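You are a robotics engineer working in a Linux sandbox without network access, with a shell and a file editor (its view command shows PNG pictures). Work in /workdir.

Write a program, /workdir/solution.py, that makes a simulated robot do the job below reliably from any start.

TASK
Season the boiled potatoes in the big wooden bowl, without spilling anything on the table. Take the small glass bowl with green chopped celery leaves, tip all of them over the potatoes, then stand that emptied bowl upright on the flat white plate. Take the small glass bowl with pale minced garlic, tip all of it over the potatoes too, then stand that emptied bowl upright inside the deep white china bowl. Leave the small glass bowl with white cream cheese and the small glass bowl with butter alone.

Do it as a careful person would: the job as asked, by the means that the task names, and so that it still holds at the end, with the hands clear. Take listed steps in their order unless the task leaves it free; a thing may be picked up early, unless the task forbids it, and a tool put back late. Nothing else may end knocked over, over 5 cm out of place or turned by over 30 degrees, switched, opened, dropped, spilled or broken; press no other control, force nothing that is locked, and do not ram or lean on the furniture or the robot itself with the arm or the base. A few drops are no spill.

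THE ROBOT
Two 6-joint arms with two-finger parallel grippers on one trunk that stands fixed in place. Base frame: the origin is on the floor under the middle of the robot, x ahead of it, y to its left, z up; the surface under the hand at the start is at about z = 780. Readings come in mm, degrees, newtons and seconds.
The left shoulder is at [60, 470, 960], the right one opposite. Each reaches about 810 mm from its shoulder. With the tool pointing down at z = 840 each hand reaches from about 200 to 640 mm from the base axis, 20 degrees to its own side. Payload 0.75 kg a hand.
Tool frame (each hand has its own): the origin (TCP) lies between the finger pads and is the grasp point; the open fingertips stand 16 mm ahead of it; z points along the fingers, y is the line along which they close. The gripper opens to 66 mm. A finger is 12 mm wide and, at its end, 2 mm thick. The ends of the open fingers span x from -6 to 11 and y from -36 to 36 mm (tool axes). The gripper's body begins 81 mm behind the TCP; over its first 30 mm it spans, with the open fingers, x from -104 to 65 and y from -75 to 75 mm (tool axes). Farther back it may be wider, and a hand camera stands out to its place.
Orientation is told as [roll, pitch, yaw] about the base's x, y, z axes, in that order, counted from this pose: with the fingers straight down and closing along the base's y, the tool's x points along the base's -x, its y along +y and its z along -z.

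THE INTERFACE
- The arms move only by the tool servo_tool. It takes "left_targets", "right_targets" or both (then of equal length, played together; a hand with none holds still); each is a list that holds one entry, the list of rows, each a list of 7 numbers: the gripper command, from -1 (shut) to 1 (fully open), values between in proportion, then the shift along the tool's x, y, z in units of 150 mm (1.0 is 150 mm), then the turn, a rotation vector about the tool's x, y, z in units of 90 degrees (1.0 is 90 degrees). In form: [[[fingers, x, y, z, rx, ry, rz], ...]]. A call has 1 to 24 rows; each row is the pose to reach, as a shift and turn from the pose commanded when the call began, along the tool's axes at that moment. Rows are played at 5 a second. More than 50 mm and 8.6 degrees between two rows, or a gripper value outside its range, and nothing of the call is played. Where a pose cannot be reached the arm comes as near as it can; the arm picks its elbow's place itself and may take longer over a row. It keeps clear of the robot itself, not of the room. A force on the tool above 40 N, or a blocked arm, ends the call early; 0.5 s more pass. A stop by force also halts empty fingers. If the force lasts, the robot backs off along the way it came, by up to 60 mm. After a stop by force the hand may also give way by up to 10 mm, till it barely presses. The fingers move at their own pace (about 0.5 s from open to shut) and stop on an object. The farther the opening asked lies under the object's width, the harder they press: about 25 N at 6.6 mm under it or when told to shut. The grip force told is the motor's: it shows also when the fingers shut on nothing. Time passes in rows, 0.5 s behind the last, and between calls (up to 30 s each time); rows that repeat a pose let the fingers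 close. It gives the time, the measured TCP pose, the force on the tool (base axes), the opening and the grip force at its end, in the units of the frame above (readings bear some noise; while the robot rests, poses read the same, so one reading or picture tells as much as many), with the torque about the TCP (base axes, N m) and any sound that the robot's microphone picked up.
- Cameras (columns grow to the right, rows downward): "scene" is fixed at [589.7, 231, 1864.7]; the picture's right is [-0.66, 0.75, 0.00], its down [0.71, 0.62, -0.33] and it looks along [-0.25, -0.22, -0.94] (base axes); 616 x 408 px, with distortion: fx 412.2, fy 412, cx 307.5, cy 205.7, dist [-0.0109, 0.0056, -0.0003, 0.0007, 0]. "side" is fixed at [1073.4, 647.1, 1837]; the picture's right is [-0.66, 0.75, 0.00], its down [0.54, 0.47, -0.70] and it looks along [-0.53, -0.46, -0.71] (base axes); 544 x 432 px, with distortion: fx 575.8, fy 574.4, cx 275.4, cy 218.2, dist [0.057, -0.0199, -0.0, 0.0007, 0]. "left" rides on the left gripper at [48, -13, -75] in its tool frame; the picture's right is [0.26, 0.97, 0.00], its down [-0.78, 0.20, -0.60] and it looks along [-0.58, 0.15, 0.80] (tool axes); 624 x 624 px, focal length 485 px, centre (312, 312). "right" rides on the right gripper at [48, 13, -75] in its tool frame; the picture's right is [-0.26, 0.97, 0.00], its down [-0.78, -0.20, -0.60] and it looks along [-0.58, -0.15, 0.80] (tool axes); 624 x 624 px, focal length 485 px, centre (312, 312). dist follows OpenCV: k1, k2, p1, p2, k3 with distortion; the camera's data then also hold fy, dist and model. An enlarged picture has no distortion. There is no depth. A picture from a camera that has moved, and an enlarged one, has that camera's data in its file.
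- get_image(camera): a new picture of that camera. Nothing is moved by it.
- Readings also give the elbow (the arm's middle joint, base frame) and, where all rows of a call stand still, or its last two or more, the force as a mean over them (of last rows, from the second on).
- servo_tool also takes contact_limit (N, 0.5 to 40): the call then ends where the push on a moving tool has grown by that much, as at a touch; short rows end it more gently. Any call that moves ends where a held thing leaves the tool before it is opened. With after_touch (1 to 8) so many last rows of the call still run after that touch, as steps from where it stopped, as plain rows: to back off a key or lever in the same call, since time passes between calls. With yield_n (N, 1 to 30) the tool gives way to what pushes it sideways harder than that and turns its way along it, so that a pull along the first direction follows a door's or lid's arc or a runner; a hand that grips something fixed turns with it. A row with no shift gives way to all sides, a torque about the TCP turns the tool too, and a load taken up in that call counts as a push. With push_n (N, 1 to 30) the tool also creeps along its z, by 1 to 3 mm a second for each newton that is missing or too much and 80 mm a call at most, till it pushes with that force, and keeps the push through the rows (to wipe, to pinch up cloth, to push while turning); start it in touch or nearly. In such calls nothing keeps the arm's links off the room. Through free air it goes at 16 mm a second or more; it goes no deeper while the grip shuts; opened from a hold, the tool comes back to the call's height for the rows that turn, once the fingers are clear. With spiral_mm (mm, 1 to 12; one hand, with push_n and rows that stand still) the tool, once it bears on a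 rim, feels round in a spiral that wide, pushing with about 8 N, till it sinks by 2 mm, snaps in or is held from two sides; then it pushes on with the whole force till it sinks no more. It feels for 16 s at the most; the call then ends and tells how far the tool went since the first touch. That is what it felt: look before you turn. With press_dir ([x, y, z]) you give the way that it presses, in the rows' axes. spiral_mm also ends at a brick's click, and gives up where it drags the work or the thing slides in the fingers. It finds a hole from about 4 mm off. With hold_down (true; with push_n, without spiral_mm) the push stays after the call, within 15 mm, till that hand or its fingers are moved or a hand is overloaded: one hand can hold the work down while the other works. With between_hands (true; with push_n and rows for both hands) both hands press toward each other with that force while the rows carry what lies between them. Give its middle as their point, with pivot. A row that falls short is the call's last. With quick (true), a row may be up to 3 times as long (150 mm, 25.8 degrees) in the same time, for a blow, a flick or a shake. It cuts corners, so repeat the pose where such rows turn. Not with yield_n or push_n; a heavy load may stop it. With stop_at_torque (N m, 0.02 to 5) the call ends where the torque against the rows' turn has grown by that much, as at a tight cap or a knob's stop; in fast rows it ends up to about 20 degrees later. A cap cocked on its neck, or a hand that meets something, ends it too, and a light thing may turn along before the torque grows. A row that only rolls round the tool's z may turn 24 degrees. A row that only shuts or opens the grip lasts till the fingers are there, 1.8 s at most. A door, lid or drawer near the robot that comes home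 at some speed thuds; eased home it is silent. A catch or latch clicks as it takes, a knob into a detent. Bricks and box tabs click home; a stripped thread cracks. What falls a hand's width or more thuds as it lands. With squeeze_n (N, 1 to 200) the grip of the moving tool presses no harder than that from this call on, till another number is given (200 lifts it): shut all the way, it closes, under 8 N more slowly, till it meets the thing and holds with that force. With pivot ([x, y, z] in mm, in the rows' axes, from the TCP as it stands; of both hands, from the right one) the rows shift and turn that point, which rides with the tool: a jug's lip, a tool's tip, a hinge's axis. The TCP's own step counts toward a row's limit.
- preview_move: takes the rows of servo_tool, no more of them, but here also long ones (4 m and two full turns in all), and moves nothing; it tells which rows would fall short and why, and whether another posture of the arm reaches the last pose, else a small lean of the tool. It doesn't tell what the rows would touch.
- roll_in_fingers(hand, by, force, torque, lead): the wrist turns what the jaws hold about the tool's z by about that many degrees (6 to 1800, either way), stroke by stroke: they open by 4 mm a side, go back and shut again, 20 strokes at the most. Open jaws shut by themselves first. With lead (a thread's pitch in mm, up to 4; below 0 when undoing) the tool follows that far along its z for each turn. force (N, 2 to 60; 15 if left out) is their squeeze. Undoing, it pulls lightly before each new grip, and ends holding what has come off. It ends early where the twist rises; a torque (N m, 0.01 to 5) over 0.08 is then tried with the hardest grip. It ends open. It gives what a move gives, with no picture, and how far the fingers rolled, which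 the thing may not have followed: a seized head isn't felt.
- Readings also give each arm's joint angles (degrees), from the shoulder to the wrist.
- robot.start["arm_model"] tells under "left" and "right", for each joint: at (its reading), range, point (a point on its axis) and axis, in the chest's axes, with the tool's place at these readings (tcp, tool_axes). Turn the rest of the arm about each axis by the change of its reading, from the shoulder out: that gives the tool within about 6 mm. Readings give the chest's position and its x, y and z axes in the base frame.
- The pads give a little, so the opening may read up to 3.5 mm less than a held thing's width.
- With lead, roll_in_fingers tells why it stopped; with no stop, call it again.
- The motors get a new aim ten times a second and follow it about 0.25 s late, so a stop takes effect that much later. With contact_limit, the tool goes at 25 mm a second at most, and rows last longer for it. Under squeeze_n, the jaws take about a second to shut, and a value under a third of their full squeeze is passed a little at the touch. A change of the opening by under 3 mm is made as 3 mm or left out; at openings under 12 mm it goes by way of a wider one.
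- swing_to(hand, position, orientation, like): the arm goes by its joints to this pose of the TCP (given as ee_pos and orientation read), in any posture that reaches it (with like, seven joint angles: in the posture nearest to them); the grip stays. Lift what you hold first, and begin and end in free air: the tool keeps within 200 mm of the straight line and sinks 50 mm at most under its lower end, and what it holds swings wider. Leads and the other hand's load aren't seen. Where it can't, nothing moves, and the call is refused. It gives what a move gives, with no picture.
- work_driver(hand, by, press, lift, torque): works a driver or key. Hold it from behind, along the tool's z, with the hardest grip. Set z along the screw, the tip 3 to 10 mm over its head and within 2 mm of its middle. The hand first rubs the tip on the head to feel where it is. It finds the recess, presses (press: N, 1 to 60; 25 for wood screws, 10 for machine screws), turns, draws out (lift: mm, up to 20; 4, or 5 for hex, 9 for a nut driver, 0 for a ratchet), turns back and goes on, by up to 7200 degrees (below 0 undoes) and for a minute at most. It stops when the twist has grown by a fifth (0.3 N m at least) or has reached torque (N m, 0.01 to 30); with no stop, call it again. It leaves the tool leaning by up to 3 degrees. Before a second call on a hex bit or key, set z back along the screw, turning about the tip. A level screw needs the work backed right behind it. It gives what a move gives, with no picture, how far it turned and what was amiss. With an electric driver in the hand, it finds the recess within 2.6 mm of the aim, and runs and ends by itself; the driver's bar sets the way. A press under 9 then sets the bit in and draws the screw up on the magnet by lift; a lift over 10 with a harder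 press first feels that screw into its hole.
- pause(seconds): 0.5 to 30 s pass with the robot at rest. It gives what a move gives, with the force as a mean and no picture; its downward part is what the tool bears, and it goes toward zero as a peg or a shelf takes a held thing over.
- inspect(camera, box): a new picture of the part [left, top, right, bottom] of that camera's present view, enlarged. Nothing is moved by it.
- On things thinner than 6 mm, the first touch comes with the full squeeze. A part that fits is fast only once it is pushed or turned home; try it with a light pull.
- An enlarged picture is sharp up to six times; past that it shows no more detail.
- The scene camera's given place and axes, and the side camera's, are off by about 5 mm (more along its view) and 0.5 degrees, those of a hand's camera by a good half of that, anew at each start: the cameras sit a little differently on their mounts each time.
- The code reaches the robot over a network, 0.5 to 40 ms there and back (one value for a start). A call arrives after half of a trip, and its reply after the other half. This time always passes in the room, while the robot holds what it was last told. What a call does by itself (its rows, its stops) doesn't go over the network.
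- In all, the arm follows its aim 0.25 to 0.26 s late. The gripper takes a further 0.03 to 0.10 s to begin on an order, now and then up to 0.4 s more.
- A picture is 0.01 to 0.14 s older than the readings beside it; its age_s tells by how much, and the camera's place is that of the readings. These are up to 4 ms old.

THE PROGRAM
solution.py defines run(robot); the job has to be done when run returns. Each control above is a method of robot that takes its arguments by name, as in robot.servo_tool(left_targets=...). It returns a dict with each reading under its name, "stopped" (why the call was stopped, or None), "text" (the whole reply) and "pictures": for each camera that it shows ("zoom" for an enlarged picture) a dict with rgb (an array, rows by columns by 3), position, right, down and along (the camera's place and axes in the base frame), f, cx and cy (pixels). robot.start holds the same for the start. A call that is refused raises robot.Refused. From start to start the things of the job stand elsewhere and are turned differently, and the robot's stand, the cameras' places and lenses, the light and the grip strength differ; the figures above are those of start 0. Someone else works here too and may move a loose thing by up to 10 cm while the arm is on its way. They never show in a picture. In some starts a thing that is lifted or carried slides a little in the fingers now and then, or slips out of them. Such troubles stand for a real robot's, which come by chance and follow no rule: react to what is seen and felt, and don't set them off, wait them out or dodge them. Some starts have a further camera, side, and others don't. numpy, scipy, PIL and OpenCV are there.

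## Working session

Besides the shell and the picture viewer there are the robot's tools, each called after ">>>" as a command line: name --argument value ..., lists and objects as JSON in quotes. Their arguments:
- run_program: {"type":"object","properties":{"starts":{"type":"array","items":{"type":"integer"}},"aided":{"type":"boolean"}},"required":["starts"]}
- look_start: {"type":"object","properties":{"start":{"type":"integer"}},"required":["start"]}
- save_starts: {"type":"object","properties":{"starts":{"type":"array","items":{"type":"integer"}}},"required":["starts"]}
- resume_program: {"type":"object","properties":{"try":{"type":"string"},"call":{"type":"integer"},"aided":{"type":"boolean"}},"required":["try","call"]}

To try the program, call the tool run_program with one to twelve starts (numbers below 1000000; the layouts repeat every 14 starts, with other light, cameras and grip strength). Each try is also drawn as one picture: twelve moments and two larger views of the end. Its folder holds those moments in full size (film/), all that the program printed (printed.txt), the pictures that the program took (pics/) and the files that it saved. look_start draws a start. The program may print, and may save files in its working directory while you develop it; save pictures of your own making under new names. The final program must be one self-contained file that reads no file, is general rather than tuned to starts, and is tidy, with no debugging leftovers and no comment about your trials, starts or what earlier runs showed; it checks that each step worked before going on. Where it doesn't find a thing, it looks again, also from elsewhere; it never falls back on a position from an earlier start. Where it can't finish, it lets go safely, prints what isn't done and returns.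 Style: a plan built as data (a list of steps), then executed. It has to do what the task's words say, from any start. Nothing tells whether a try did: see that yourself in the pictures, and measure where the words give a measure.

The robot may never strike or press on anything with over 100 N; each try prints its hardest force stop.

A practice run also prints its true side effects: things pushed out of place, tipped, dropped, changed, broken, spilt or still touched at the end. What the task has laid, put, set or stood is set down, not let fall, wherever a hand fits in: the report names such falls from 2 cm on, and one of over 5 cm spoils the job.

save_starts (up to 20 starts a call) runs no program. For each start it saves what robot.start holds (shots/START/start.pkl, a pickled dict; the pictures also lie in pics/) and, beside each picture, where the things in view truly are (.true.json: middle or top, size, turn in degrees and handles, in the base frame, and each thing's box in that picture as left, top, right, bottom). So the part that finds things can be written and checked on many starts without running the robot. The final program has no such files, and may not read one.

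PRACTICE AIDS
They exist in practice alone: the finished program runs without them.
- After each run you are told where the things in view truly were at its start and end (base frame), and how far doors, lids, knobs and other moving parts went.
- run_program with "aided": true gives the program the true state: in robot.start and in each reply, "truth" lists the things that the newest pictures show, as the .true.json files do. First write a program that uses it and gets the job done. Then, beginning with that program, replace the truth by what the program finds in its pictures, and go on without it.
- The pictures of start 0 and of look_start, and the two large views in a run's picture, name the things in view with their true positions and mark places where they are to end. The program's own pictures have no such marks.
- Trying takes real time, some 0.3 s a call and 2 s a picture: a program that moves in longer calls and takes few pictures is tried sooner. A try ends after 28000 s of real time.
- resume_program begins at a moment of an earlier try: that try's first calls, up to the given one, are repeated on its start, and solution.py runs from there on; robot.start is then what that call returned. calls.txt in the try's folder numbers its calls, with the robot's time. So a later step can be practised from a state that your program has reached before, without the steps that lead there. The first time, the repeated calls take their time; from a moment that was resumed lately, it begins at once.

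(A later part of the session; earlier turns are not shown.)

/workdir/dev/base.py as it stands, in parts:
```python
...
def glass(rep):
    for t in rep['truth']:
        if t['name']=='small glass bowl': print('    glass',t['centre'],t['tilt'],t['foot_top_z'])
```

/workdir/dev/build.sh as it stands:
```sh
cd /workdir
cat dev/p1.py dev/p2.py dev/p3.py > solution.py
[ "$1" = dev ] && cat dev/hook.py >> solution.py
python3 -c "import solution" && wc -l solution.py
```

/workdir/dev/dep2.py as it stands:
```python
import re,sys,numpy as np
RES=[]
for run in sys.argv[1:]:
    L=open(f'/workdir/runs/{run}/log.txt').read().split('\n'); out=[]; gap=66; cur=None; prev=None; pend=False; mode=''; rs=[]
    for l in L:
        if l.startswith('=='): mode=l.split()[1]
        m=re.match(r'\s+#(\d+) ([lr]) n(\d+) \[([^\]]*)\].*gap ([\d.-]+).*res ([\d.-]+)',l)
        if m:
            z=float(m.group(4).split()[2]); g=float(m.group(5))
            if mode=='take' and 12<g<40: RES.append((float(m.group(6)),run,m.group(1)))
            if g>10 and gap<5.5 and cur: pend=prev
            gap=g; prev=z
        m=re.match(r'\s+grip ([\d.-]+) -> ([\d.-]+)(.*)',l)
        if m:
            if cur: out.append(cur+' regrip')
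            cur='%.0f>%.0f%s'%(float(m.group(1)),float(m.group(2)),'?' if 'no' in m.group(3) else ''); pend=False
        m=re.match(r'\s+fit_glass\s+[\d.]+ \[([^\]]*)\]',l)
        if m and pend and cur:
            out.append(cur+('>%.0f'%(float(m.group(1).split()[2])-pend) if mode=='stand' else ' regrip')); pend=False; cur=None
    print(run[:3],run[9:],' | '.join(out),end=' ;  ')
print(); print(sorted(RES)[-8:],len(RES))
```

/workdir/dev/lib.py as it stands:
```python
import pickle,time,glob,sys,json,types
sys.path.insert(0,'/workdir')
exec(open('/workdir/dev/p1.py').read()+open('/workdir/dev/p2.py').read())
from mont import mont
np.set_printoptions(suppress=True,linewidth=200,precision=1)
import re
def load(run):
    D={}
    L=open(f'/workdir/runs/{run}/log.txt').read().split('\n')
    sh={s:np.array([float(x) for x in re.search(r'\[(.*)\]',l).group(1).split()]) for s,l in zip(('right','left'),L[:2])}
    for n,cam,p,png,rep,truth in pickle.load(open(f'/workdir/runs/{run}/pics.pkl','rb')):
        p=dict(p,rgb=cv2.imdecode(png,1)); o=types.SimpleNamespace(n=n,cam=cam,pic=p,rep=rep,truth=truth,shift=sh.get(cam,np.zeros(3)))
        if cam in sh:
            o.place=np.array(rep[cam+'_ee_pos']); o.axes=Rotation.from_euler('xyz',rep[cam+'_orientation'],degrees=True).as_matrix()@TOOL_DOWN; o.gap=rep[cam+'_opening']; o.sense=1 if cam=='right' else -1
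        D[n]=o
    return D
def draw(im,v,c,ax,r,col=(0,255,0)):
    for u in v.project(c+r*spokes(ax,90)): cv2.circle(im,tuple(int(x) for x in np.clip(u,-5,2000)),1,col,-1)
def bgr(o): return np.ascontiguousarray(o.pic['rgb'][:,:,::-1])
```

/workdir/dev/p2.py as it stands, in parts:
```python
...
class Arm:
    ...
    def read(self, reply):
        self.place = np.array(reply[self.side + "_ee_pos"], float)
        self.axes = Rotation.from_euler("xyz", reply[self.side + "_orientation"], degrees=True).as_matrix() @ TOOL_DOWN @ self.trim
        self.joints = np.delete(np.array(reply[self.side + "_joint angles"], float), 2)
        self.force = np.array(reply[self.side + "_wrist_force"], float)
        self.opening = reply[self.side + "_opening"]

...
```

```bash
cd /workdir; sh dev/build.sh dev; cat dev/specks.py | head -30; cat dev/empty.py | head -30; cat dev/ends.py | head -20
```

```text
1186 solution.py
exec(open('/workdir/dev/lib.py').read())
def pic(f):
    j=json.load(open(f[:-4]+'.json')); j['rgb']=cv2.imread(f)[:,:,::-1]
    return j
def green(I):
    t=np.log(cv2.GaussianBlur(I,(0,0),1.2)+6); y=t[...,1]-t[...,2]-np.maximum(t[...,0]-t[...,1],0)
    return y-cv2.GaussianBlur(y,(0,0),7)
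ims=[]
for run in sys.argv[1:]:
    F=sorted(glob.glob(f'/workdir/runs/{run}/pics/*_scene.png')); a,b=View(pic(F[1])),View(pic(F[-1]))
    sc,w=match_vessel(a,WOOD,np.array([480,20,WOOD.rim_z]),520)
    c=at_height(w,TABLE)+[70,-90,0]
    g,B,valid=b.plan(c,330,1.5); A=a.plan(c,330,1.5)[1]
    d=green(B)-np.maximum(cv2.dilate(green(A),np.ones((3,3))),0)
    wood=cv2.dilate(cv2.morphologyEx(colour_mask('brown',A,a.white).astype(np.uint8),cv2.MORPH_OPEN,np.ones((5,5))),np.ones((7,7)))>0
    ok=valid&~wood&(apart(g,w)>150)&(cv2.erode(B.mean(-1),np.ones((15,15)))>35)&(g[...,1]>w[1]-405)&(g[...,0]>w[0]-235)
    n,lab,st,ce=cv2.connectedComponentsWithStats(((d>0.07)&ok).astype(np.uint8))
    found=[]
    for i in range(1,n):
        x,y=ce[i].astype(int); s=d[lab==i].max()
        if st[i,4]>=4 and st[i,4]<70 and s>0.085:
            found.append(((g[y,x]-w)[:2].round().tolist(),round(float(s),2)))
            P=[np.pad(I,((20,20),(20,20),(0,0)))[y:y+40,x:x+40] for I in (A,B)]
            im=cv2.resize((255*(np.hstack(P)/255.)**0.8).astype(np.uint8)[:,:,::-1],None,fx=2.5,fy=2.5); cv2.putText(im,run.replace('start',''),(2,12),0,0.45,(0,0,255),1); ims.append(im)
    print(run,found)
if ims: cv2.imwrite('/workdir/tmp/a.png',mont(ims,6))
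exec(open('/workdir/dev/lib.py').read())
ims=[]
for run in sys.argv[1:]:
    for side in ('right','left'):
        F=sorted(glob.glob(f'/workdir/runs/{run}/pics/*_{side}.png'))
        im=cv2.imread(F[-1])[130:490,130:490]
        im=(255*(im/255.)**0.8).astype(np.uint8)
        im=cv2.resize(im,(320,320),interpolation=cv2.INTER_AREA)
        cv2.putText(im,run[9:]+side[0],(5,18),0,0.6,(0,0,255),2); ims.append(im)
cv2.imwrite('/workdir/tmp/b.png',mont(ims,6))
exec(open('/workdir/dev/lib.py').read())
ims=[]
for run in sys.argv[1:]:
    D=load(run); last={}
    for n,o in D.items():
        if o.cam in('left','right'):
            if o.gap>60 and last.get(o.cam,99)<15:
                v=View(o.pic,o.shift)
                c=o.place+o.axes@[-27,-6*o.sense,110]-12*UP
                u=v.project(c); u=np.clip(u,170,454).astype(int)
                im=bgr(o)[u[1]-170:u[1]+170,u[0]-170:u[0]+170].copy(); cv2.putText(im,run[9:]+' %d'%n,(5,18),0,0.55,(0,0,255),2); ims.append(im)
            last[o.cam]=o.gap
cv2.imwrite('/workdir/tmp/a.png',mont([cv2.resize(i,(240,240),interpolation=cv2.INTER_AREA) for i in ims],8))
```

>>> run_program --starts '[82,60,53,59,44,46,90,91,92,93,94,95]' --aided true

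```text
start 82: the program ran to its end; ended at 171 s after 101 calls; force stops 0; side effects: none; picture: runs/077_start82/film.png
truly, at the start (base frame, mm): small glass bowl middle [550.0, -230.0, 801.0], turned -90.0 degrees; wooden bowl middle [530.0, 0.0, 822.0], turned -90.0 degrees; side plate middle [395.0, -240.0, 790.0], turned -90.0 degrees; small glass bowl middle [540.0, 230.0, 801.0], turned -90.0 degrees; serving dish middle [402.0, 280.0, 814.0], turned -88.0 degrees; serving spoon middle [434.0, -4.0, 845.0], turned -134.0 degrees; potato piece middle [457.0, 11.0, 798.0], turned -89.0 degrees; potato piece middle [481.0, -2.0, 815.0], turned -97.0 degrees; potato piece middle [471.0, 25.0, 795.0], turned -89.0 degrees; potato piece middle [520.0, 45.0, 814.0], turned -86.0 degrees; potato piece middle [502.0, 24.0, 797.0], turned -91.0 degrees; potato piece middle [473.0, -19.0, 798.0], turned -93.0 degrees; potato piece middle [513.0, 0.0, 811.0], turned -85.0 degrees; potato piece middle [551.0, 69.0, 803.0], turned -92.0 degrees; dish cloth middle [601.0, -701.0, 769.0], its own corners [[434.0, -573.0, 769.0], [471.0, -857.0, 769.0], [759.0, -825.0, 769.0], [721.0, -540.0, 770.0]], 100% lying open; potato piece middle [528.0, 42.0, 796.0], turned -89.0 degrees
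truly, at the end (base frame, mm): small glass bowl middle [393.0, -243.0, 807.0], turned -63.0 degrees; wooden bowl middle [530.0, 0.0, 822.0], turned -90.0 degrees; side plate middle [395.0, -240.0, 790.0], turned -90.0 degrees; small glass bowl middle [398.0, 284.0, 809.0], turned -60.0 degrees; serving dish middle [396.0, 285.0, 814.0], turned -90.0 degrees; teaspoon middle [620.0, 700.0, 787.0], turned -78.0 degrees; dish cloth middle [601.0, -701.0, 769.0], its own corners [[434.0, -573.0, 769.0], [471.0, -857.0, 769.0], [759.0, -825.0, 769.0], [721.0, -540.0, 770.0]], 100% lying open
truly, parts that move: kitchen scale tare button slides from 0 (shut) to 2 (open) mm: -0 at the start, -0 to -0 on the way, -0 at the end; salt spout flap turns from 0 (shut) to 55 (open) degrees: -0 at the start, -0 to -0 on the way, -0 at the end
Both bowls are emptied over the potatoes and stand in their places.

start 60: the program ran to its end; ended at 171 s after 97 calls; force stops 0; side effects: none; picture: runs/077_start60/film.png
truly, at the start (base frame, mm): small glass bowl middle [500.0, -230.0, 801.0], turned -90.0 degrees; wooden bowl middle [480.0, 0.0, 822.0], turned -90.0 degrees; side plate middle [345.0, -240.0, 790.0], turned -90.0 degrees; small glass bowl middle [477.0, 334.0, 801.0], turned -55.0 degrees; serving dish middle [307.0, 306.0, 814.0], turned 73.0 degrees; serving spoon middle [384.0, -4.0, 845.0], turned -134.0 degrees; potato piece middle [431.0, -3.0, 815.0], turned -97.0 degrees; potato piece middle [437.0, -60.0, 800.0], turned -90.0 degrees; potato piece middle [407.0, 11.0, 798.0], turned -89.0 degrees; potato piece middle [422.0, -20.0, 798.0], turned -93.0 degrees; potato piece middle [470.0, 45.0, 814.0], turned -86.0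 degrees; potato piece middle [459.0, -40.0, 814.0], turned -89.0 degrees; potato piece middle [421.0, 25.0, 795.0], turned -89.0 degrees; potato piece middle [454.0, -75.0, 801.0], turned -92.0 degrees; potato piece middle [444.0, -38.0, 794.0], turned -98.0 degrees; potato piece middle [481.0, -61.0, 814.0], turned -83.0 degrees
truly, at the end (base frame, mm): small glass bowl middle [355.0, -248.0, 807.0], turned -58.0 degrees; wooden bowl middle [480.0, 0.0, 822.0], turned -90.0 degrees; side plate middle [345.0, -240.0, 790.0], turned -90.0 degrees; small glass bowl middle [299.0, 304.0, 809.0], turned -13.0 degrees; serving dish middle [301.0, 304.0, 814.0], turned 68.0 degrees; teaspoon middle [570.0, 700.0, 787.0], turned -78.0 degrees; dish cloth middle [551.0, -701.0, 769.0], its own corners [[384.0, -573.0, 769.0], [421.0, -858.0, 769.0], [709.0, -825.0, 769.0], [671.0, -540.0, 770.0]], 100% lying open
Both bowls are emptied over the potatoes and stand in their places.

start 53: the program ran to its end; ended at 167 s after 104 calls; force stops 0; side effects: none; picture: runs/077_start53/film.png
truly, at the start (base frame, mm): small glass bowl middle [600.0, -180.0, 801.0], turned -90.0 degrees; wooden bowl middle [580.0, 50.0, 822.0], turned -90.0 degrees; side plate middle [445.0, -190.0, 790.0], turned -90.0 degrees; small glass bowl middle [590.0, 359.0, 801.0], turned -176.0 degrees; serving dish middle [428.0, 317.0, 814.0], turned -56.0 degrees; serving spoon middle [484.0, 46.0, 845.0], turned -134.0 degrees; potato piece middle [507.0, 61.0, 798.0], turned -89.0 degrees; potato piece middle [521.0, 75.0, 795.0], turned -89.0 degrees; potato piece middle [531.0, 48.0, 815.0], turned -97.0 degrees; potato piece middle [570.0, 95.0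, 814.0], turned -86.0 degrees; potato piece middle [523.0, 31.0, 798.0], turned -93.0 degrees; potato piece middle [552.0, 74.0, 797.0], turned -91.0 degrees; potato piece middle [563.0, 50.0, 811.0], turned -85.0 degrees; dish cloth middle [651.0, -651.0, 769.0], its own corners [[484.0, -523.0, 769.0], [521.0, -807.0, 769.0], [809.0, -775.0, 769.0], [771.0, -490.0, 770.0]], 100% lying open; potato piece middle [584.0, 72.0, 809.0], turned -97.0 degrees; potato piece middle [559.0, 10.0, 814.0], turned -89.0 degrees
truly, at the end (base frame, mm): small glass bowl middle [451.0, -198.0, 807.0], turned -80.0 degrees; wooden bowl middle [580.0, 50.0, 822.0], turned -90.0 degrees; side plate middle [445.0, -190.0, 790.0], turned -90.0 degrees; small glass bowl middle [426.0, 315.0, 809.0], turned 168.0 degrees; serving dish middle [422.0, 320.0, 814.0], turned -56.0 degrees; dish cloth middle [651.0, -651.0, 769.0], its own corners [[484.0, -523.0, 769.0], [521.0, -807.0, 769.0], [809.0, -775.0, 769.0], [771.0, -490.0, 770.0]], 100% lying open; teaspoon middle [670.0, 750.0, 787.0], turned -78.0 degrees
truly, parts that move: kitchen scale tare button slides from 0 (shut) to 2 (open) mm: -0 at the start, -0 to -0 on the way, -0 at the end
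Both bowls are emptied over the potatoes and stand in their places.

start 59: the program ran to its end; ended at 223 s after 138 calls; force stops 0; side effects: none; picture: runs/077_start59/film.png
truly, at the start (base frame, mm): small glass bowl middle [550.0, -230.0, 801.0], turned -90.0 degrees; wooden bowl middle [530.0, 0.0, 822.0], turned -90.0 degrees; side plate middle [395.0, -240.0, 790.0], turned -90.0 degrees; small glass bowl middle [545.0, 264.0, 801.0], turned 3.0 degrees; serving dish middle [366.0, 296.0, 814.0], turned -111.0 degrees; serving spoon middle [434.0, -4.0, 845.0], turned -134.0 degrees; potato piece middle [487.0, -59.0, 800.0], turned -90.0 degrees; potato piece middle [457.0, 11.0, 798.0], turned -89.0 degrees; potato piece middle [481.0, -2.0, 815.0], turned -97.0 degrees; potato piece middle [473.0, -19.0, 798.0], turned -93.0 degrees; potato piece middle [504.0, -75.0, 801.0], turned -92.0 degrees; potato piece middle [509.0, -40.0, 814.0], turned -89.0 degrees; potato piece middle [471.0, 25.0, 795.0], turned -89.0 degrees; potato piece middle [520.0, 45.0, 814.0], turned -86.0 degrees; potato piece middle [494.0, -38.0, 794.0], turned -98.0 degrees; potato piece middle [531.0, -61.0, 814.0], turned -83.0 degrees
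truly, at the end (base frame, mm): small glass bowl middle [398.0, -245.0, 807.0], turned -69.0 degrees; wooden bowl middle [530.0, 0.0, 822.0], turned -90.0 degrees; side plate middle [395.0, -240.0, 790.0], turned -90.0 degrees; small glass bowl middle [362.0, 300.0, 809.0], turned -2.0 degrees; serving dish middle [360.0, 302.0, 814.0], turned -110.0 degrees; dish cloth middle [601.0, -701.0, 769.0], its own corners [[434.0, -573.0, 769.0], [471.0, -857.0, 769.0], [759.0, -825.0, 769.0], [721.0, -540.0, 770.0]], 100% lying open; teaspoon middle [620.0, 700.0, 787.0], turned -78.0 degrees
truly, parts that move: kitchen scale tare button slides from 0 (shut) to 2 (open) mm: -0 at the start, -0 to -0 on the way, -0 at the end; salt spout flap turns from 0 (shut) to 55 (open) degrees: -0 at the start, -0 to -0 on the way, -0 at the end
Trouble: the celery bowl has slid in the fingers.
Both bowls are emptied over the potatoes and stand in their places.

start 44: the program ran to its end; ended at 172 s after 102 calls; force stops 0; side effects: none; picture: runs/077_start44/film.png
truly, at the start (base frame, mm): small glass bowl middle [550.0, -230.0, 801.0], turned -90.0 degrees; wooden bowl middle [530.0, 0.0, 822.0], turned -90.0 degrees; side plate middle [372.0, -261.0, 790.0], turned -89.0 degrees; small glass bowl middle [543.0, 277.0, 801.0], turned -84.0 degrees; serving dish middle [358.0, 255.0, 814.0], turned 161.0 degrees; serving spoon middle [434.0, -4.0, 845.0], turned -134.0 degrees; potato piece middle [457.0, 11.0, 798.0], turned -89.0 degrees; potato piece middle [471.0, 25.0, 795.0], turned -89.0 degrees; potato piece middle [481.0, -2.0, 815.0], turned -97.0 degrees; potato piece middle [520.0, 45.0, 814.0], turned -86.0 degrees; potato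 piece middle [482.0, 5.0, 796.0], turned -92.0 degrees; potato piece middle [502.0, 24.0, 797.0], turned -91.0 degrees; potato piece middle [473.0, -19.0, 798.0], turned -93.0 degrees; potato piece middle [513.0, 0.0, 811.0], turned -85.0 degrees; potato piece middle [528.0, 42.0, 796.0], turned -89.0 degrees; potato piece middle [551.0, 69.0, 803.0], turned -92.0 degrees
truly, at the end (base frame, mm): small glass bowl middle [377.0, -264.0, 807.0], turned -62.0 degrees; wooden bowl middle [530.0, 0.0, 822.0], turned -90.0 degrees; side plate middle [372.0, -261.0, 790.0], turned -90.0 degrees; small glass bowl middle [360.0, 254.0, 809.0], turned -119.0 degrees; serving dish middle [355.0, 259.0, 814.0], turned 162.0 degrees; dish cloth middle [601.0, -701.0, 769.0], its own corners [[434.0, -573.0, 769.0], [471.0, -857.0, 769.0], [759.0, -825.0, 769.0], [721.0, -540.0, 770.0]], 100% lying open; teaspoon middle [620.0, 700.0, 787.0], turned -78.0 degrees
truly, parts that move: kitchen scale tare button slides from 0 (shut) to 2 (open) mm: -0 at the start, -0 to -0 on the way, -0 at the end
Both bowls are emptied over the potatoes and stand in their places.

start 46: the program ran to its end; ended at 176 s after 101 calls; force stops 0; side effects: none; picture: runs/077_start46/film.png
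truly, at the start (base frame, mm): small glass bowl middle [500.0, -230.0, 801.0], turned -90.0 degrees; wooden bowl middle [480.0, 0.0, 822.0], turned -90.0 degrees; side plate middle [345.0, -240.0, 790.0], turned -90.0 degrees; small glass bowl middle [477.0, 334.0, 801.0], turned -55.0 degrees; serving dish middle [307.0, 306.0, 814.0], turned 73.0 degrees; serving spoon middle [384.0, -4.0, 845.0], turned -134.0 degrees; potato piece middle [431.0, -3.0, 815.0], turned -97.0 degrees; potato piece middle [470.0, 45.0, 814.0], turned -86.0 degrees; potato piece middle [437.0, -60.0, 800.0], turned -90.0 degrees; potato piece middle [407.0, 11.0, 798.0], turned -89.0 degrees; potato piece middle [422.0, -20.0, 798.0], turned -93.0 degrees; potato piece middle [459.0, -40.0, 814.0], turned -89.0 degrees; potato piece middle [421.0, 25.0, 795.0], turned -89.0 degrees; potato piece middle [454.0, -75.0, 801.0], turned -92.0 degrees; potato piece middle [444.0, -38.0, 794.0], turned -98.0 degrees; potato piece middle [452.0, 24.0, 797.0], turned -91.0 degrees
truly, at the end (base frame, mm): small glass bowl middle [349.0, -247.0, 807.0], turned -56.0 degrees; wooden bowl middle [480.0, 0.0, 822.0], turned -90.0 degrees; side plate middle [345.0, -240.0, 790.0], turned -90.0 degrees; small glass bowl middle [296.0, 298.0, 809.0], turned -12.0 degrees; serving dish middle [295.0, 302.0, 814.0], turned 67.0 degrees; teaspoon middle [570.0, 700.0, 787.0], turned -78.0 degrees; dish cloth middle [551.0, -701.0, 769.0], its own corners [[384.0, -573.0, 769.0], [421.0, -858.0, 769.0], [709.0, -825.0, 769.0], [671.0, -540.0, 770.0]], 100% lying open; kitchen scale tare button middle [679.0, 635.0, 799.0], slid to -0.0 (shut 0.0, open 2.0)
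truly, parts that move: kitchen scale tare button slides from 0 (shut) to 2 (open) mm: -0 at the start, -0 to -0 on the way, -0 at the end; salt spout flap turns from 0 (shut) to 55 (open) degrees: -0 at the start, -0 to -0 on the way, -0 at the end
Both bowls are emptied over the potatoes and stand in their places.

start 90: the program ran to its end; ended at 171 s after 101 calls; force stops 0; side effects: none; picture: runs/077_start90/film.png
truly, at the start (base frame, mm): small glass bowl middle [550.0, -180.0, 801.0], turned -90.0 degrees; wooden bowl middle [530.0, 50.0, 822.0], turned -90.0 degrees; side plate middle [395.0, -190.0, 790.0], turned -90.0 degrees; small glass bowl middle [534.0, 372.0, 801.0], turned -26.0 degrees; serving dish middle [361.0, 325.0, 814.0], turned -64.0 degrees; serving spoon middle [434.0, 46.0, 845.0], turned -134.0 degrees; potato piece middle [457.0, 61.0, 798.0], turned -89.0 degrees; potato piece middle [481.0, 48.0, 815.0], turned -97.0 degrees; potato piece middle [520.0, 95.0, 814.0], turned -86.0 degrees; potato piece middle [487.0, -9.0, 800.0], turned -90.0 degrees; potato piece middle [473.0, 31.0, 798.0], turned -93.0 degrees; potato piece middle [502.0, 74.0, 797.0], turned -91.0 degrees; potato piece middle [513.0, 50.0, 811.0], turned -85.0 degrees; potato piece middle [509.0, 10.0, 814.0], turned -89.0 degrees; potato piece middle [504.0, -25.0, 801.0], turned -92.0 degrees; potato piece middle [494.0, 12.0, 794.0], turned -98.0 degrees
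truly, at the end (base frame, mm): small glass bowl middle [389.0, -193.0, 807.0], turned -70.0 degrees; wooden bowl middle [530.0, 50.0, 822.0], turned -90.0 degrees; side plate middle [395.0, -190.0, 790.0], turned -90.0 degrees; small glass bowl middle [361.0, 319.0, 809.0], turned -63.0 degrees; serving dish middle [358.0, 327.0, 814.0], turned -63.0 degrees; dish cloth middle [601.0, -651.0, 769.0], its own corners [[434.0, -523.0, 769.0], [471.0, -807.0, 769.0], [759.0, -775.0, 769.0], [721.0, -490.0, 770.0]], 100% lying open; teaspoon middle [620.0, 750.0, 787.0], turned -78.0 degrees
Both bowls are emptied over the potatoes and stand in their places.

start 91: the program ran to its end; ended at 165 s after 100 calls; force stops 0; side effects: none; picture: runs/077_start91/film.png
truly, at the start (base frame, mm): small glass bowl middle [600.0, -230.0, 801.0], turned -90.0 degrees; wooden bowl middle [580.0, 0.0, 822.0], turned -90.0 degrees; side plate middle [445.0, -240.0, 790.0], turned -90.0 degrees; small glass bowl middle [588.0, 363.0, 801.0], turned -141.0 degrees; serving dish middle [407.0, 279.0, 814.0], turned -162.0 degrees; serving spoon middle [484.0, -4.0, 845.0], turned -134.0 degrees; potato piece middle [507.0, 11.0, 798.0], turned -89.0 degrees; potato piece middle [537.0, -59.0, 800.0], turned -90.0 degrees; potato piece middle [523.0, -19.0, 798.0], turned -93.0 degrees; potato piece middle [531.0, -2.0, 815.0], turned -97.0 degrees; potato piece middle [521.0, 25.0, 795.0], turned -89.0 degrees; potato piece middle [554.0, -75.0, 801.0], turned -92.0 degrees; potato piece middle [559.0, -40.0, 814.0], turned -89.0 degrees; potato piece middle [544.0, -38.0, 794.0], turned -98.0 degrees; potato piece middle [570.0, 45.0, 814.0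], turned -86.0 degrees; potato piece middle [548.0, -21.0, 794.0], turned -89.0 degrees
truly, at the end (base frame, mm): small glass bowl middle [433.0, -244.0, 807.0], turned -82.0 degrees; wooden bowl middle [580.0, 0.0, 822.0], turned -90.0 degrees; side plate middle [445.0, -240.0, 790.0], turned -90.0 degrees; small glass bowl middle [419.0, 286.0, 811.0], turned -165.0 degrees; serving dish middle [408.0, 282.0, 814.0], turned -159.0 degrees; teaspoon middle [670.0, 700.0, 787.0], turned -78.0 degrees; dish cloth middle [651.0, -701.0, 769.0], its own corners [[484.0, -573.0, 769.0], [521.0, -857.0, 769.0], [809.0, -825.0, 769.0], [771.0, -540.0, 770.0]], 100% lying open
truly, parts that move: kitchen scale tare button slides from 0 (shut) to 2 (open) mm: -0 at the start, -0 to -0 on the way, -0 at the end
Both bowls are emptied over the potatoes and stand in their places.

start 92: the program ran to its end; ended at 169 s after 104 calls; force stops 0; side effects: none; picture: runs/077_start92/film.png
truly, at the start (base frame, mm): small glass bowl middle [600.0, -180.0, 801.0], turned -90.0 degrees; wooden bowl middle [580.0, 50.0, 822.0], turned -90.0 degrees; side plate middle [445.0, -190.0, 790.0], turned -90.0 degrees; small glass bowl middle [593.0, 293.0, 801.0], turned -13.0 degrees; serving dish middle [410.0, 364.0, 814.0], turned 73.0 degrees; serving spoon middle [484.0, 46.0, 845.0], turned -134.0 degrees; potato piece middle [507.0, 61.0, 798.0], turned -89.0 degrees; potato piece middle [521.0, 75.0, 795.0], turned -89.0 degrees; potato piece middle [531.0, 48.0, 815.0], turned -97.0 degrees; potato piece middle [570.0, 95.0, 814.0], turned -86.0 degrees; potato piece middle [537.0, -9.0, 800.0], turned -90.0 degrees; potato piece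 middle [532.0, 55.0, 796.0], turned -92.0 degrees; potato piece middle [523.0, 31.0, 798.0], turned -93.0 degrees; potato piece middle [552.0, 74.0, 797.0], turned -91.0 degrees; potato piece middle [554.0, -25.0, 801.0], turned -92.0 degrees; potato piece middle [563.0, 50.0, 811.0], turned -85.0 degrees
truly, at the end (base frame, mm): small glass bowl middle [438.0, -187.0, 807.0], turned -79.0 degrees; wooden bowl middle [580.0, 50.0, 822.0], turned -90.0 degrees; side plate middle [445.0, -190.0, 790.0], turned -90.0 degrees; small glass bowl middle [406.0, 357.0, 809.0], turned -34.0 degrees; serving dish middle [403.0, 365.0, 814.0], turned 73.0 degrees; dish cloth middle [651.0, -651.0, 769.0], its own corners [[484.0, -523.0, 769.0], [521.0, -807.0, 769.0], [809.0, -775.0, 769.0], [771.0, -490.0, 770.0]], 100% lying open
Both bowls are emptied over the potatoes and stand in their places.

start 93: the program ran to its end; ended at 169 s after 100 calls; force stops 0; side effects: none; picture: runs/077_start93/film.png
truly, at the start (base frame, mm): small glass bowl middle [550.0, -230.0, 801.0], turned -90.0 degrees; wooden bowl middle [530.0, 0.0, 822.0], turned -90.0 degrees; side plate middle [395.0, -240.0, 790.0], turned -90.0 degrees; small glass bowl middle [530.0, 257.0, 801.0], turned 130.0 degrees; serving dish middle [380.0, 240.0, 814.0], turned -90.0 degrees; serving spoon middle [434.0, -4.0, 845.0], turned -134.0 degrees; potato piece middle [487.0, -59.0, 800.0], turned -90.0 degrees; potato piece middle [504.0, -75.0, 801.0], turned -92.0 degrees; potato piece middle [509.0, -40.0, 814.0], turned -89.0 degrees; potato piece middle [473.0, -19.0, 798.0], turned -93.0 degrees; potato piece middle [481.0, -2.0, 815.0], turned -97.0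 degrees; potato piece middle [539.0, -93.0, 807.0], turned -90.0 degrees; potato piece middle [531.0, -61.0, 814.0], turned -83.0 degrees; potato piece middle [457.0, 11.0, 798.0], turned -89.0 degrees; potato piece middle [494.0, -38.0, 794.0], turned -98.0 degrees; potato piece middle [520.0, -66.0, 793.0], turned -90.0 degrees
truly, at the end (base frame, mm): small glass bowl middle [393.0, -244.0, 807.0], turned -66.0 degrees; wooden bowl middle [530.0, 0.0, 822.0], turned -90.0 degrees; side plate middle [395.0, -240.0, 790.0], turned -90.0 degrees; small glass bowl middle [382.0, 236.0, 809.0], turned 131.0 degrees; serving dish middle [378.0, 243.0, 814.0], turned -88.0 degrees; teaspoon middle [620.0, 700.0, 787.0], turned -78.0 degrees; dish cloth middle [601.0, -701.0, 769.0], its own corners [[434.0, -573.0, 769.0], [471.0, -857.0, 769.0], [759.0, -825.0, 769.0], [721.0, -540.0, 770.0]], 100% lying open
truly, parts that move: kitchen scale tare button slides from 0 (shut) to 2 (open) mm: -0 at the start, -0 to -0 on the way, -0 at the end; salt spout flap turns from 0 (shut) to 55 (open) degrees: -0 at the start, -0 to -0 on the way, -0 at the end
Both bowls are emptied over the potatoes and stand in their places.

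start 94: the program ran to its end; ended at 170 s after 104 calls; force stops 0; side effects: none; picture: runs/077_start94/film.png
truly, at the start (base frame, mm): small glass bowl middle [600.0, -230.0, 801.0], turned -90.0 degrees; wooden bowl middle [580.0, 0.0, 822.0], turned -90.0 degrees; side plate middle [426.0, -287.0, 790.0], turned -102.0 degrees; small glass bowl middle [584.0, 313.0, 801.0], turned 74.0 degrees; serving dish middle [417.0, 321.0, 814.0], turned 1.0 degrees; serving spoon middle [484.0, -4.0, 845.0], turned -134.0 degrees; potato piece middle [507.0, 11.0, 798.0], turned -89.0 degrees; potato piece middle [531.0, -3.0, 815.0], turned -97.0 degrees; potato piece middle [570.0, 45.0, 814.0], turned -86.0 degrees; potato piece middle [522.0, -20.0, 798.0], turned -93.0 degrees; potato piece middle [552.0, 24.0, 797.0], turned -91.0 degrees; potato piece middle [563.0, 0.0, 811.0], turned -85.0 degrees; potato piece middle [537.0, -60.0, 800.0], turned -90.0 degrees; potato piece middle [578.0, 42.0, 796.0], turned -89.0 degrees; potato piece middle [584.0, 22.0, 809.0], turned -97.0 degrees; potato piece middle [601.0, 69.0, 803.0], turned -92.0 degrees
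truly, at the end (base frame, mm): small glass bowl middle [422.0, -286.0, 807.0], turned -76.0 degrees; wooden bowl middle [580.0, 0.0, 822.0], turned -90.0 degrees; side plate middle [426.0, -287.0, 790.0], turned -102.0 degrees; small glass bowl middle [424.0, 326.0, 809.0], turned 78.0 degrees; serving dish middle [415.0, 326.0, 814.0], turned 5.0 degrees; dish cloth middle [651.0, -701.0, 769.0], its own corners [[484.0, -573.0, 769.0], [521.0, -858.0, 769.0], [809.0, -825.0, 769.0], [771.0, -540.0, 770.0]], 100% lying open
Both bowls are emptied over the potatoes and stand in their places.

start 95: the program ran to its end; ended at 169 s after 102 calls; force stops 0; side effects: none; picture: runs/077_start95/film.png
truly, at the start (base frame, mm): small glass bowl middle [600.0, -180.0, 801.0], turned -90.0 degrees; wooden bowl middle [580.0, 50.0, 822.0], turned -90.0 degrees; side plate middle [445.0, -190.0, 790.0], turned -90.0 degrees; small glass bowl middle [590.0, 359.0, 801.0], turned -176.0 degrees; serving dish middle [428.0, 317.0, 814.0], turned -56.0 degrees; serving spoon middle [484.0, 46.0, 845.0], turned -134.0 degrees; potato piece middle [507.0, 61.0, 798.0], turned -89.0 degrees; potato piece middle [531.0, 47.0, 815.0], turned -97.0 degrees; potato piece middle [521.0, 75.0, 795.0], turned -89.0 degrees; potato piece middle [523.0, 30.0, 798.0], turned -93.0 degrees; dish cloth middle [651.0, -651.0, 769.0], its own corners [[484.0, -523.0, 769.0], [521.0, -808.0, 769.0], [809.0, -775.0, 769.0], [771.0, -490.0, 770.0]], 100% lying open; potato piece middle [570.0, 95.0, 814.0], turned -86.0 degrees
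truly, at the end (base frame, mm): small glass bowl middle [449.0, -198.0, 807.0], turned -79.0 degrees; wooden bowl middle [580.0, 50.0, 822.0], turned -90.0 degrees; side plate middle [445.0, -190.0, 790.0], turned -90.0 degrees; small glass bowl middle [427.0, 311.0, 809.0], turned 162.0 degrees; serving dish middle [423.0, 319.0, 814.0], turned -56.0 degrees; dish cloth middle [651.0, -651.0, 769.0], its own corners [[484.0, -523.0, 769.0], [521.0, -808.0, 769.0], [809.0, -775.0, 769.0], [771.0, -490.0, 770.0]], 100% lying open; teaspoon middle [670.0, 750.0, 787.0], turned -78.0 degrees
truly, parts that move: kitchen scale tare button slides from 0 (shut) to 2 (open) mm: -0 at the start, -0 to -0 on the way, -0 at the end
Both bowls are emptied over the potatoes and stand in their places.
```

```bash
cd /workdir && R=$(ls runs | grep ^077); python3 dev/specks.py $R; python3 dev/empty.py $R; python3 dev/dep2.py $R | cut -c1-200; for r in $R; do grep -h "TEXT" runs/$r/log.txt | head -3; done
```

```text
077_start44 []
077_start46 []
077_start53 []
077_start59 []
077_start60 []
077_start82 []
077_start90 []
077_start91 []
077_start92 []
077_start93 []
077_start94 []
077_start95 []
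077 44 8>6>10 | 9>5>11 ;  077 46 10>8>11 | 9>9>7 ;  077 53 8>6>7 | 10>8>9 ;  077 59 9>-5 regrip | 3>1>-4 | 8>8?>6 ;  077 60 9>5>-2 | 10>8>-0 ;  077 82 9>5>9 | 10>10>7 ;  077 90 9>1>2 | 9>9?>3 ;  077 9
[(5.5, '077_start94', '61'), (5.6, '077_start93', '59'), (5.8, '077_start46', '57'), (5.8, '077_start90', '59'), (5.9, '077_start60', '10'), (6.0, '077_start90', '58'), (6.1, '077_start44', '56'), (6.
```

View /workdir/tmp/b.png

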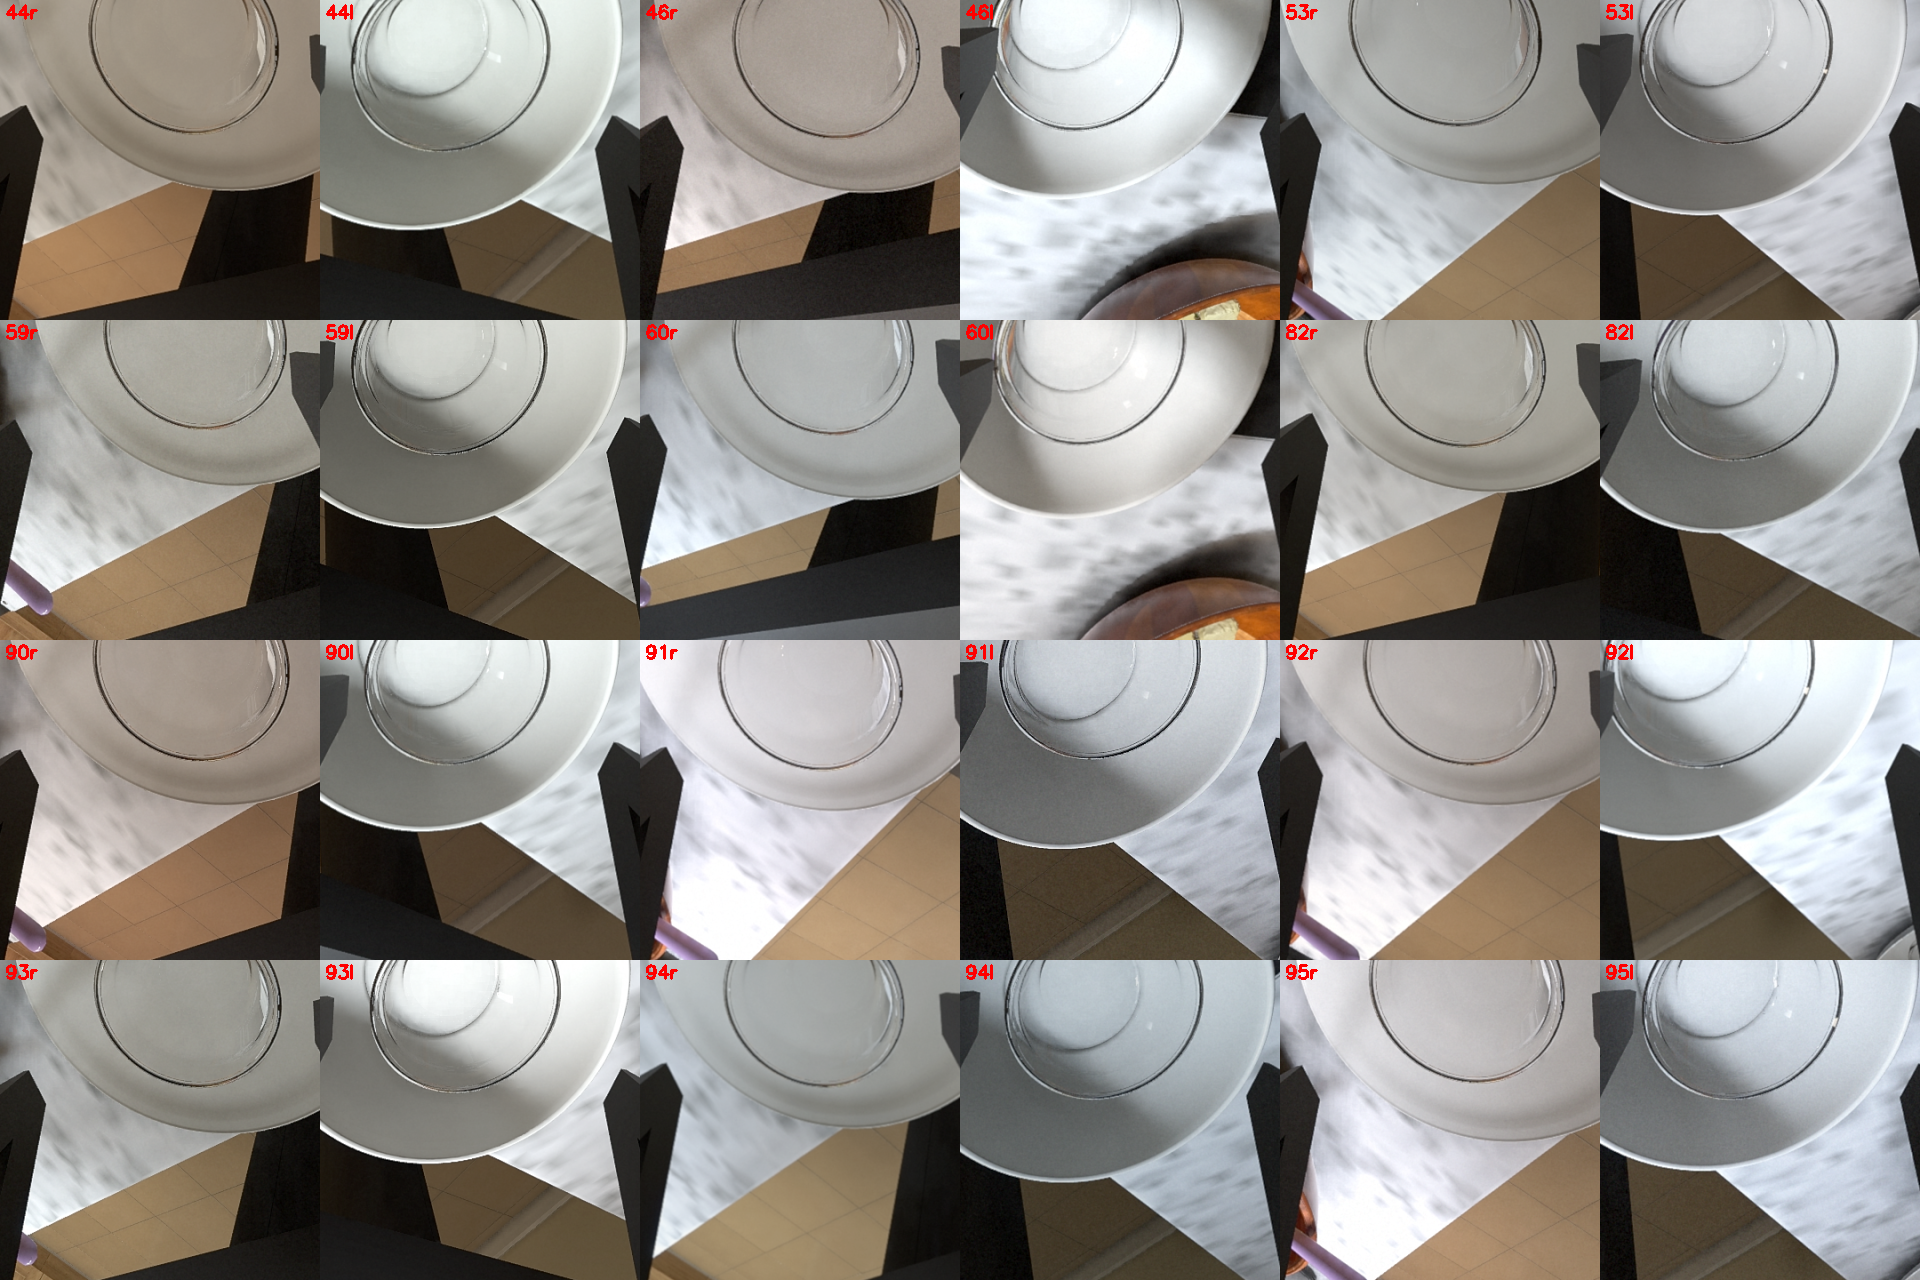

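```bash
cd /workdir && R=$(ls runs | grep ^077); for r in $R; do echo $r $(grep "PIC" runs/$r/log.txt | tail -1 | cut -c1-200); done; tail -45 runs/077_start91/log.txt | cut -c1-190 | head -34; python3 dev/aim.py $R | cut -c1-220
```

```text
077_start44 #102 PIC inspect scene glass[377,-264,807]/0 woode[530,0,822]/0 plate[372,-261,790]/0 glass[360,254,809]/0 servi[355,259,814]/0
077_start46 #101 PIC inspect scene glass[349,-247,807]/0 woode[480,0,822]/0 plate[345,-240,790]/0 glass[296,298,809]/0 servi[295,302,814]/0
077_start53 #104 PIC inspect scene glass[451,-198,807]/0 woode[580,50,822]/0 plate[445,-190,790]/0 glass[426,315,809]/0 servi[422,320,814]/0
077_start59 #138 PIC inspect scene glass[398,-245,807]/0 woode[530,0,822]/0 plate[395,-240,790]/0 glass[362,300,809]/0 servi[360,302,814]/0
077_start60 #97 PIC inspect scene glass[355,-248,807]/0 woode[480,0,822]/0 plate[345,-240,790]/0 glass[299,304,809]/0 servi[301,304,814]/0
077_start82 #101 PIC inspect scene glass[393,-243,807]/0 woode[530,0,822]/0 plate[395,-240,790]/0 glass[398,284,809]/0 servi[396,285,814]/0
077_start90 #101 PIC inspect scene glass[389,-193,807]/0 woode[530,50,822]/0 plate[395,-190,790]/0 glass[361,319,809]/0 servi[358,327,814]/0
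077_start91 #100 PIC inspect scene glass[433,-244,807]/0 woode[580,0,822]/0 plate[445,-240,790]/0 glass[419,286,811]/5 servi[408,282,814]/0
077_start92 #104 PIC inspect scene glass[438,-187,807]/0 woode[580,50,822]/0 plate[445,-190,790]/0 glass[406,357,809]/0 servi[403,365,814]/0
077_start93 #100 PIC inspect scene glass[393,-244,807]/0 woode[530,0,822]/0 plate[395,-240,790]/0 glass[382,236,809]/0 servi[378,243,814]/0
077_start94 #104 PIC inspect scene glass[422,-286,807]/0 woode[580,0,822]/0 plate[426,-287,790]/0 glass[424,326,809]/0 servi[415,326,814]/0
077_start95 #102 PIC inspect scene glass[449,-198,807]/0 woode[580,50,822]/0 plate[445,-190,790]/0 glass[427,311,809]/0 servi[423,319,814]/0
  #68 PIC get_image left glass[433,-244,807]/0 woode[580,0,822]/0 plate[445,-240,790]/0 glass[508,54,939]/1 servi[407,279,814]/0
    grip 8.3 -> 4.3 
  #69 PIC get_image scene glass[433,-244,807]/0 woode[580,0,822]/0 plate[445,-240,790]/0 glass[508,54,939]/1 servi[407,279,814]/0
    match_vessel wooden bowl guess [573.  -1. 864.] 0.85 [574.   0. 864.]
  #72 l n57 [ 565.4   40.  1011.1] lag [-0.3 -2.   0.5] [0.  0.5 0.4] F [-16.7   9.4   6.2] gap 2.5 q [ 30.  59.  64. 142.  80. -54.] res 2.8 t 126
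  #73 l n9 [ 566.    40.3 1009.5] lag [ 0.3 -1.7 -1.1] [ 0.1  0.8 -0.1] F [-10.4   5.5   5.2] gap 2.5 q [ 30.  59.  64. 141.  80. -53.] res 1.6 t 128
  #75 l n43 [494.9  91.9 929.3] lag [ -0.4  -0.8 -20.2] [1.  1.7 0.2] F [ 20.6 -17.1  -1.1] gap 2.5 q [  37.   40.   55.   11.   74. -132.] res -10.5 t 138
== stand stand the garlic bowl in the china bowl
    choose_azimuth  36.73
  #76 l n12 [385.9 314.  927.4] lag [ 0.6 -0.4  4.6] [-0.8 -0.   0.3] F [ 1.5 -0.2  6.1] gap 2.5 q [ 37.  -6. 131. -37.  36. -84.] res 4.8 t 141
  #77 PIC get_image left glass[433,-244,807]/0 woode[580,0,822]/0 plate[445,-240,790]/0 glass[416,287,918]/36 servi[407,279,814]/0
    match_vessel china bowl guess [408.9 282.4 844.4] 0.88 [408.9 284.4 844.4]
  #78 l n5 [385.7 308.9 899.1] lag [-1.9 -0.8  0.9] [-0.5 -0.3 -0.2] F [-11.5   3.4  -2.3] gap 2.5 q [  23.    3.  120.    7.   48. -125.] res -0.5 t 143
  #79 l n3 [391.  307.5 871.5] lag [ 0.8 -2.6  4.6] [-0.6 -0.1 -0.2] F [ 1.6 -1.4  5.4] gap 2.5 q [  23.    7.  120.    8.   43. -126.] res 4.5 t 144
  #80 l n2 [388.2 309.9 850.7] lag [ 0.8 -2.   5.5] [-0.8 -0.  -0.1] F [ 2.  -0.2  5.3] gap 2.5 q [  23.    9.  123.    9.   38. -127.] res 4.9 t 145
  #81 l n1 [388.9 309.6 845.7] lag [ 1.5 -2.3  4.5] [-0.8 -0.  -0.1] F [ 1.2 -0.9  5.9] gap 2.5 q [  23.   10.  123.    9.   38. -127.] res 4.7 t 146
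  #82 l n1 [389.5 309.2 842.1] lag [ 2.1 -2.7  4.9] [-0.8 -0.  -0.1] F [ 1.6 -0.7  5.4] gap 2.5 q [  23.   11.  123.    9.   37. -127.] res 4.7 t 146
  #83 l n1 [389.5 309.3 838.3] lag [ 2.1 -2.6  5.1] [-0.9 -0.1  0. ] F [ 2.  -0.6  6.3] gap 2.5 q [  23.   11.  123.   10.   36. -127.] res 5.2 t 147
  #84 l n1 [389.3 309.3 833.5] lag [ 1.9 -2.6  4.3] [-0.9 -0.1  0. ] F [ 2.6 -0.1  5.4] gap 2.5 q [  23.   12.  123.   10.   35. -128.] res 4.4 t 148
  #85 l n1 [389.4 309.  829.9] lag [ 2.  -2.9  4.7] [-0.9 -0.1  0. ] F [ 2.7 -0.6  6.6] gap 2.5 q [  23.   12.  124.   10.   35. -128.] res 5.1 t 149
  #86 l n1 [389.8 308.9 827.7] lag [ 2.4 -3.   6.5] [-1.  -0.3 -0.1] F [ 0.4 -0.2  8.7] gap 2.5 q [  23.   12.  124.   10.   34. -128.] res 6.9 t 149
  #87 l n1 [390.7 308.5 826.1] lag [ 3.3 -3.4  8.9] [-1.1 -0.6 -0.1] F [ 0.8  1.  11.8] gap 2.8 q [  23.   13.  124.   10.   33. -128.] res 9.4 t 150
  #88 l n1 [390.5 308.5 825.7] lag [ 3.1 -3.4  4.1] [-1.1 -0.5  0. ] F [-0.7  0.7  1.6] gap 2.8 q [  23.   13.  124.   10.   33. -128.] res 2.7 t 151
  #89 l n4 [390.1 308.6 825.4] lag [ 2.7 -3.3  3.8] [-1.  -0.3  0. ] F [-0.3 -0.2  2.1] gap 15.5 q [  23.   13.  124.   10.   33. -128.] res 2.8 t 152
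  #90 l n8 [373.8 323.7 886.2] lag [-4.2 -1.4 -8.6] [-0.3  1.5 -0.2] F [ 1.1 -0.3 -9. ] gap 15.8 q [  22.    3.  123.    8.   47. -127.] res -8.1 t 154
  #91 l n4 [415.1 324.6 929.4] lag [-4.3 -1.  -9.9] [-0.3  1.7 -0. ] F [ 0.2 -1.8 -9.2] gap 66.0 q [  18.    2.  115.   12.   50. -132.] res -8.8 t 156
  #92 PIC get_image left glass[433,-244,807]/0 woode[580,0,822]/0 plate[445,-240,790]/0 glass[419,286,811]/5 servi[408,282,814]/0
    match_glass guess [416.2 277.7 827.2] 0.72 [411.8 288.1 828.2]
    fit_glass  0.74 [411.4 287.6 826.9] ax[-3.6 -1.4]
    match_vessel china bowl guess [408.9 284.4 844.9] 0.66 [399.9 284.4 844.9]
    shows_leftovers  False
== check see that the celery bowl is still on the plate
  #94 l n33 [ 389.4  660.8 1100.9] lag [-0.4  0.3 -5.1] [-1.2 -0.1 -0.3] F [-11.5  -7.4  -9.4] gap 66.0 q [-31.   5.  76.   1. 100.  59.] res -6.5 t 164
  #95 PIC get_image scene glass[433,-244,807]/0 woode[580,0,822]/0 plate[445,-240,790]/0 glass[419,286,811]/5 servi[408,282,814]/0
plate 12 aim(ahead,inward) moved(ahead,inward) rel(ahead,inward) mean [ 2.4 -3.9  0.   0.   2.4 -3.9] sd [6.1 2.7 0.  0.  6.1 2.7]
servi 12 aim(ahead,inward) moved(ahead,inward) rel(ahead,inward) mean [-0.5 -0.9 -1.4 -5.8  0.9  4.9] sd [5.9 5.2 1.9 2.6 4.2 3.3]
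[[  1.4   1.7  -1.   -4.9   2.4   6.6  24.8   2. ]
 [ -1.4  -5.5  -2.1  -8.2   0.7   2.7  30.4   3. ]
 [ -7.3 -11.5  -3.2 -12.2  -4.1   0.7  93.8   4. ]
 [ -1.5  -8.1  -1.6  -6.1   0.1  -2.   93.4   4. ]
 [ -3.4   5.   -1.4  -3.3  -2.    8.3  34.    6. ]
 [ 13.8   1.6   2.6  -1.8  11.2   3.4  36.7   7. ]
 [ -7.6   2.6  -4.6  -5.4  -3.1   8.   41.6   8. ]
 [ -0.3   4.5  -0.2  -3.6  -0.1   8.1  30.1   9. ]
 [  8.6   0.4   1.5  -5.2   7.1   5.6  38.2  10. ]
 [ -2.8   0.1  -2.4  -6.3  -0.4   6.4  42.6  11. ]
 [ -4.8   3.8  -2.4  -4.8  -2.4   8.6  42.1  11. ]
 [ -0.8  -5.6  -1.8  -7.6   1.    2.   36.9  12. ]]
```

```bash
cd /workdir && cat > dev/fin.py <<'E'
import re,sys,glob,numpy as np
out=[]
for f in sorted(glob.glob('/workdir/runs/0[1-9]*/log.txt')):
    run=f.split('/')[-2]
    if run[:3]<'016': continue
    L=[l for l in open(f) if 'PIC' in l and 'servi' in l]
    if not L or '== check' not in open(f).read(): continue
    G=[(np.array(eval(a)),int(b)) for a,b in re.findall(r'glass(\[[^\]]*\])/(\d+)',L[-1])]
    c=np.array(eval(re.search(r'servi(\[[^\]]*\])',L[-1]).group(1)))
    if not G: continue
    g,t=min(G,key=lambda x:np.linalg.norm(x[0]-c)); out.append((t,round(float(np.linalg.norm((g-c)[:2]))),run))
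print(len(out),sorted(out)[::-1][:14])
E
python3 dev/fin.py
```

```text
65 [(9, 14, '017_start35'), (5, 13, '026_start29'), (5, 12, '077_start91'), (3, 11, '017_start29'), (2, 10, '026_start35'), (1, 10, '066_start77'), (1, 10, '064_start64'), (1, 9, '026_start28'), (0, 9, '077_start95'), (0, 9, '077_start94'), (0, 9, '077_start92'), (0, 9, '077_start90'), (0, 9, '066_start75'), (0, 9, '066_start70')]
```

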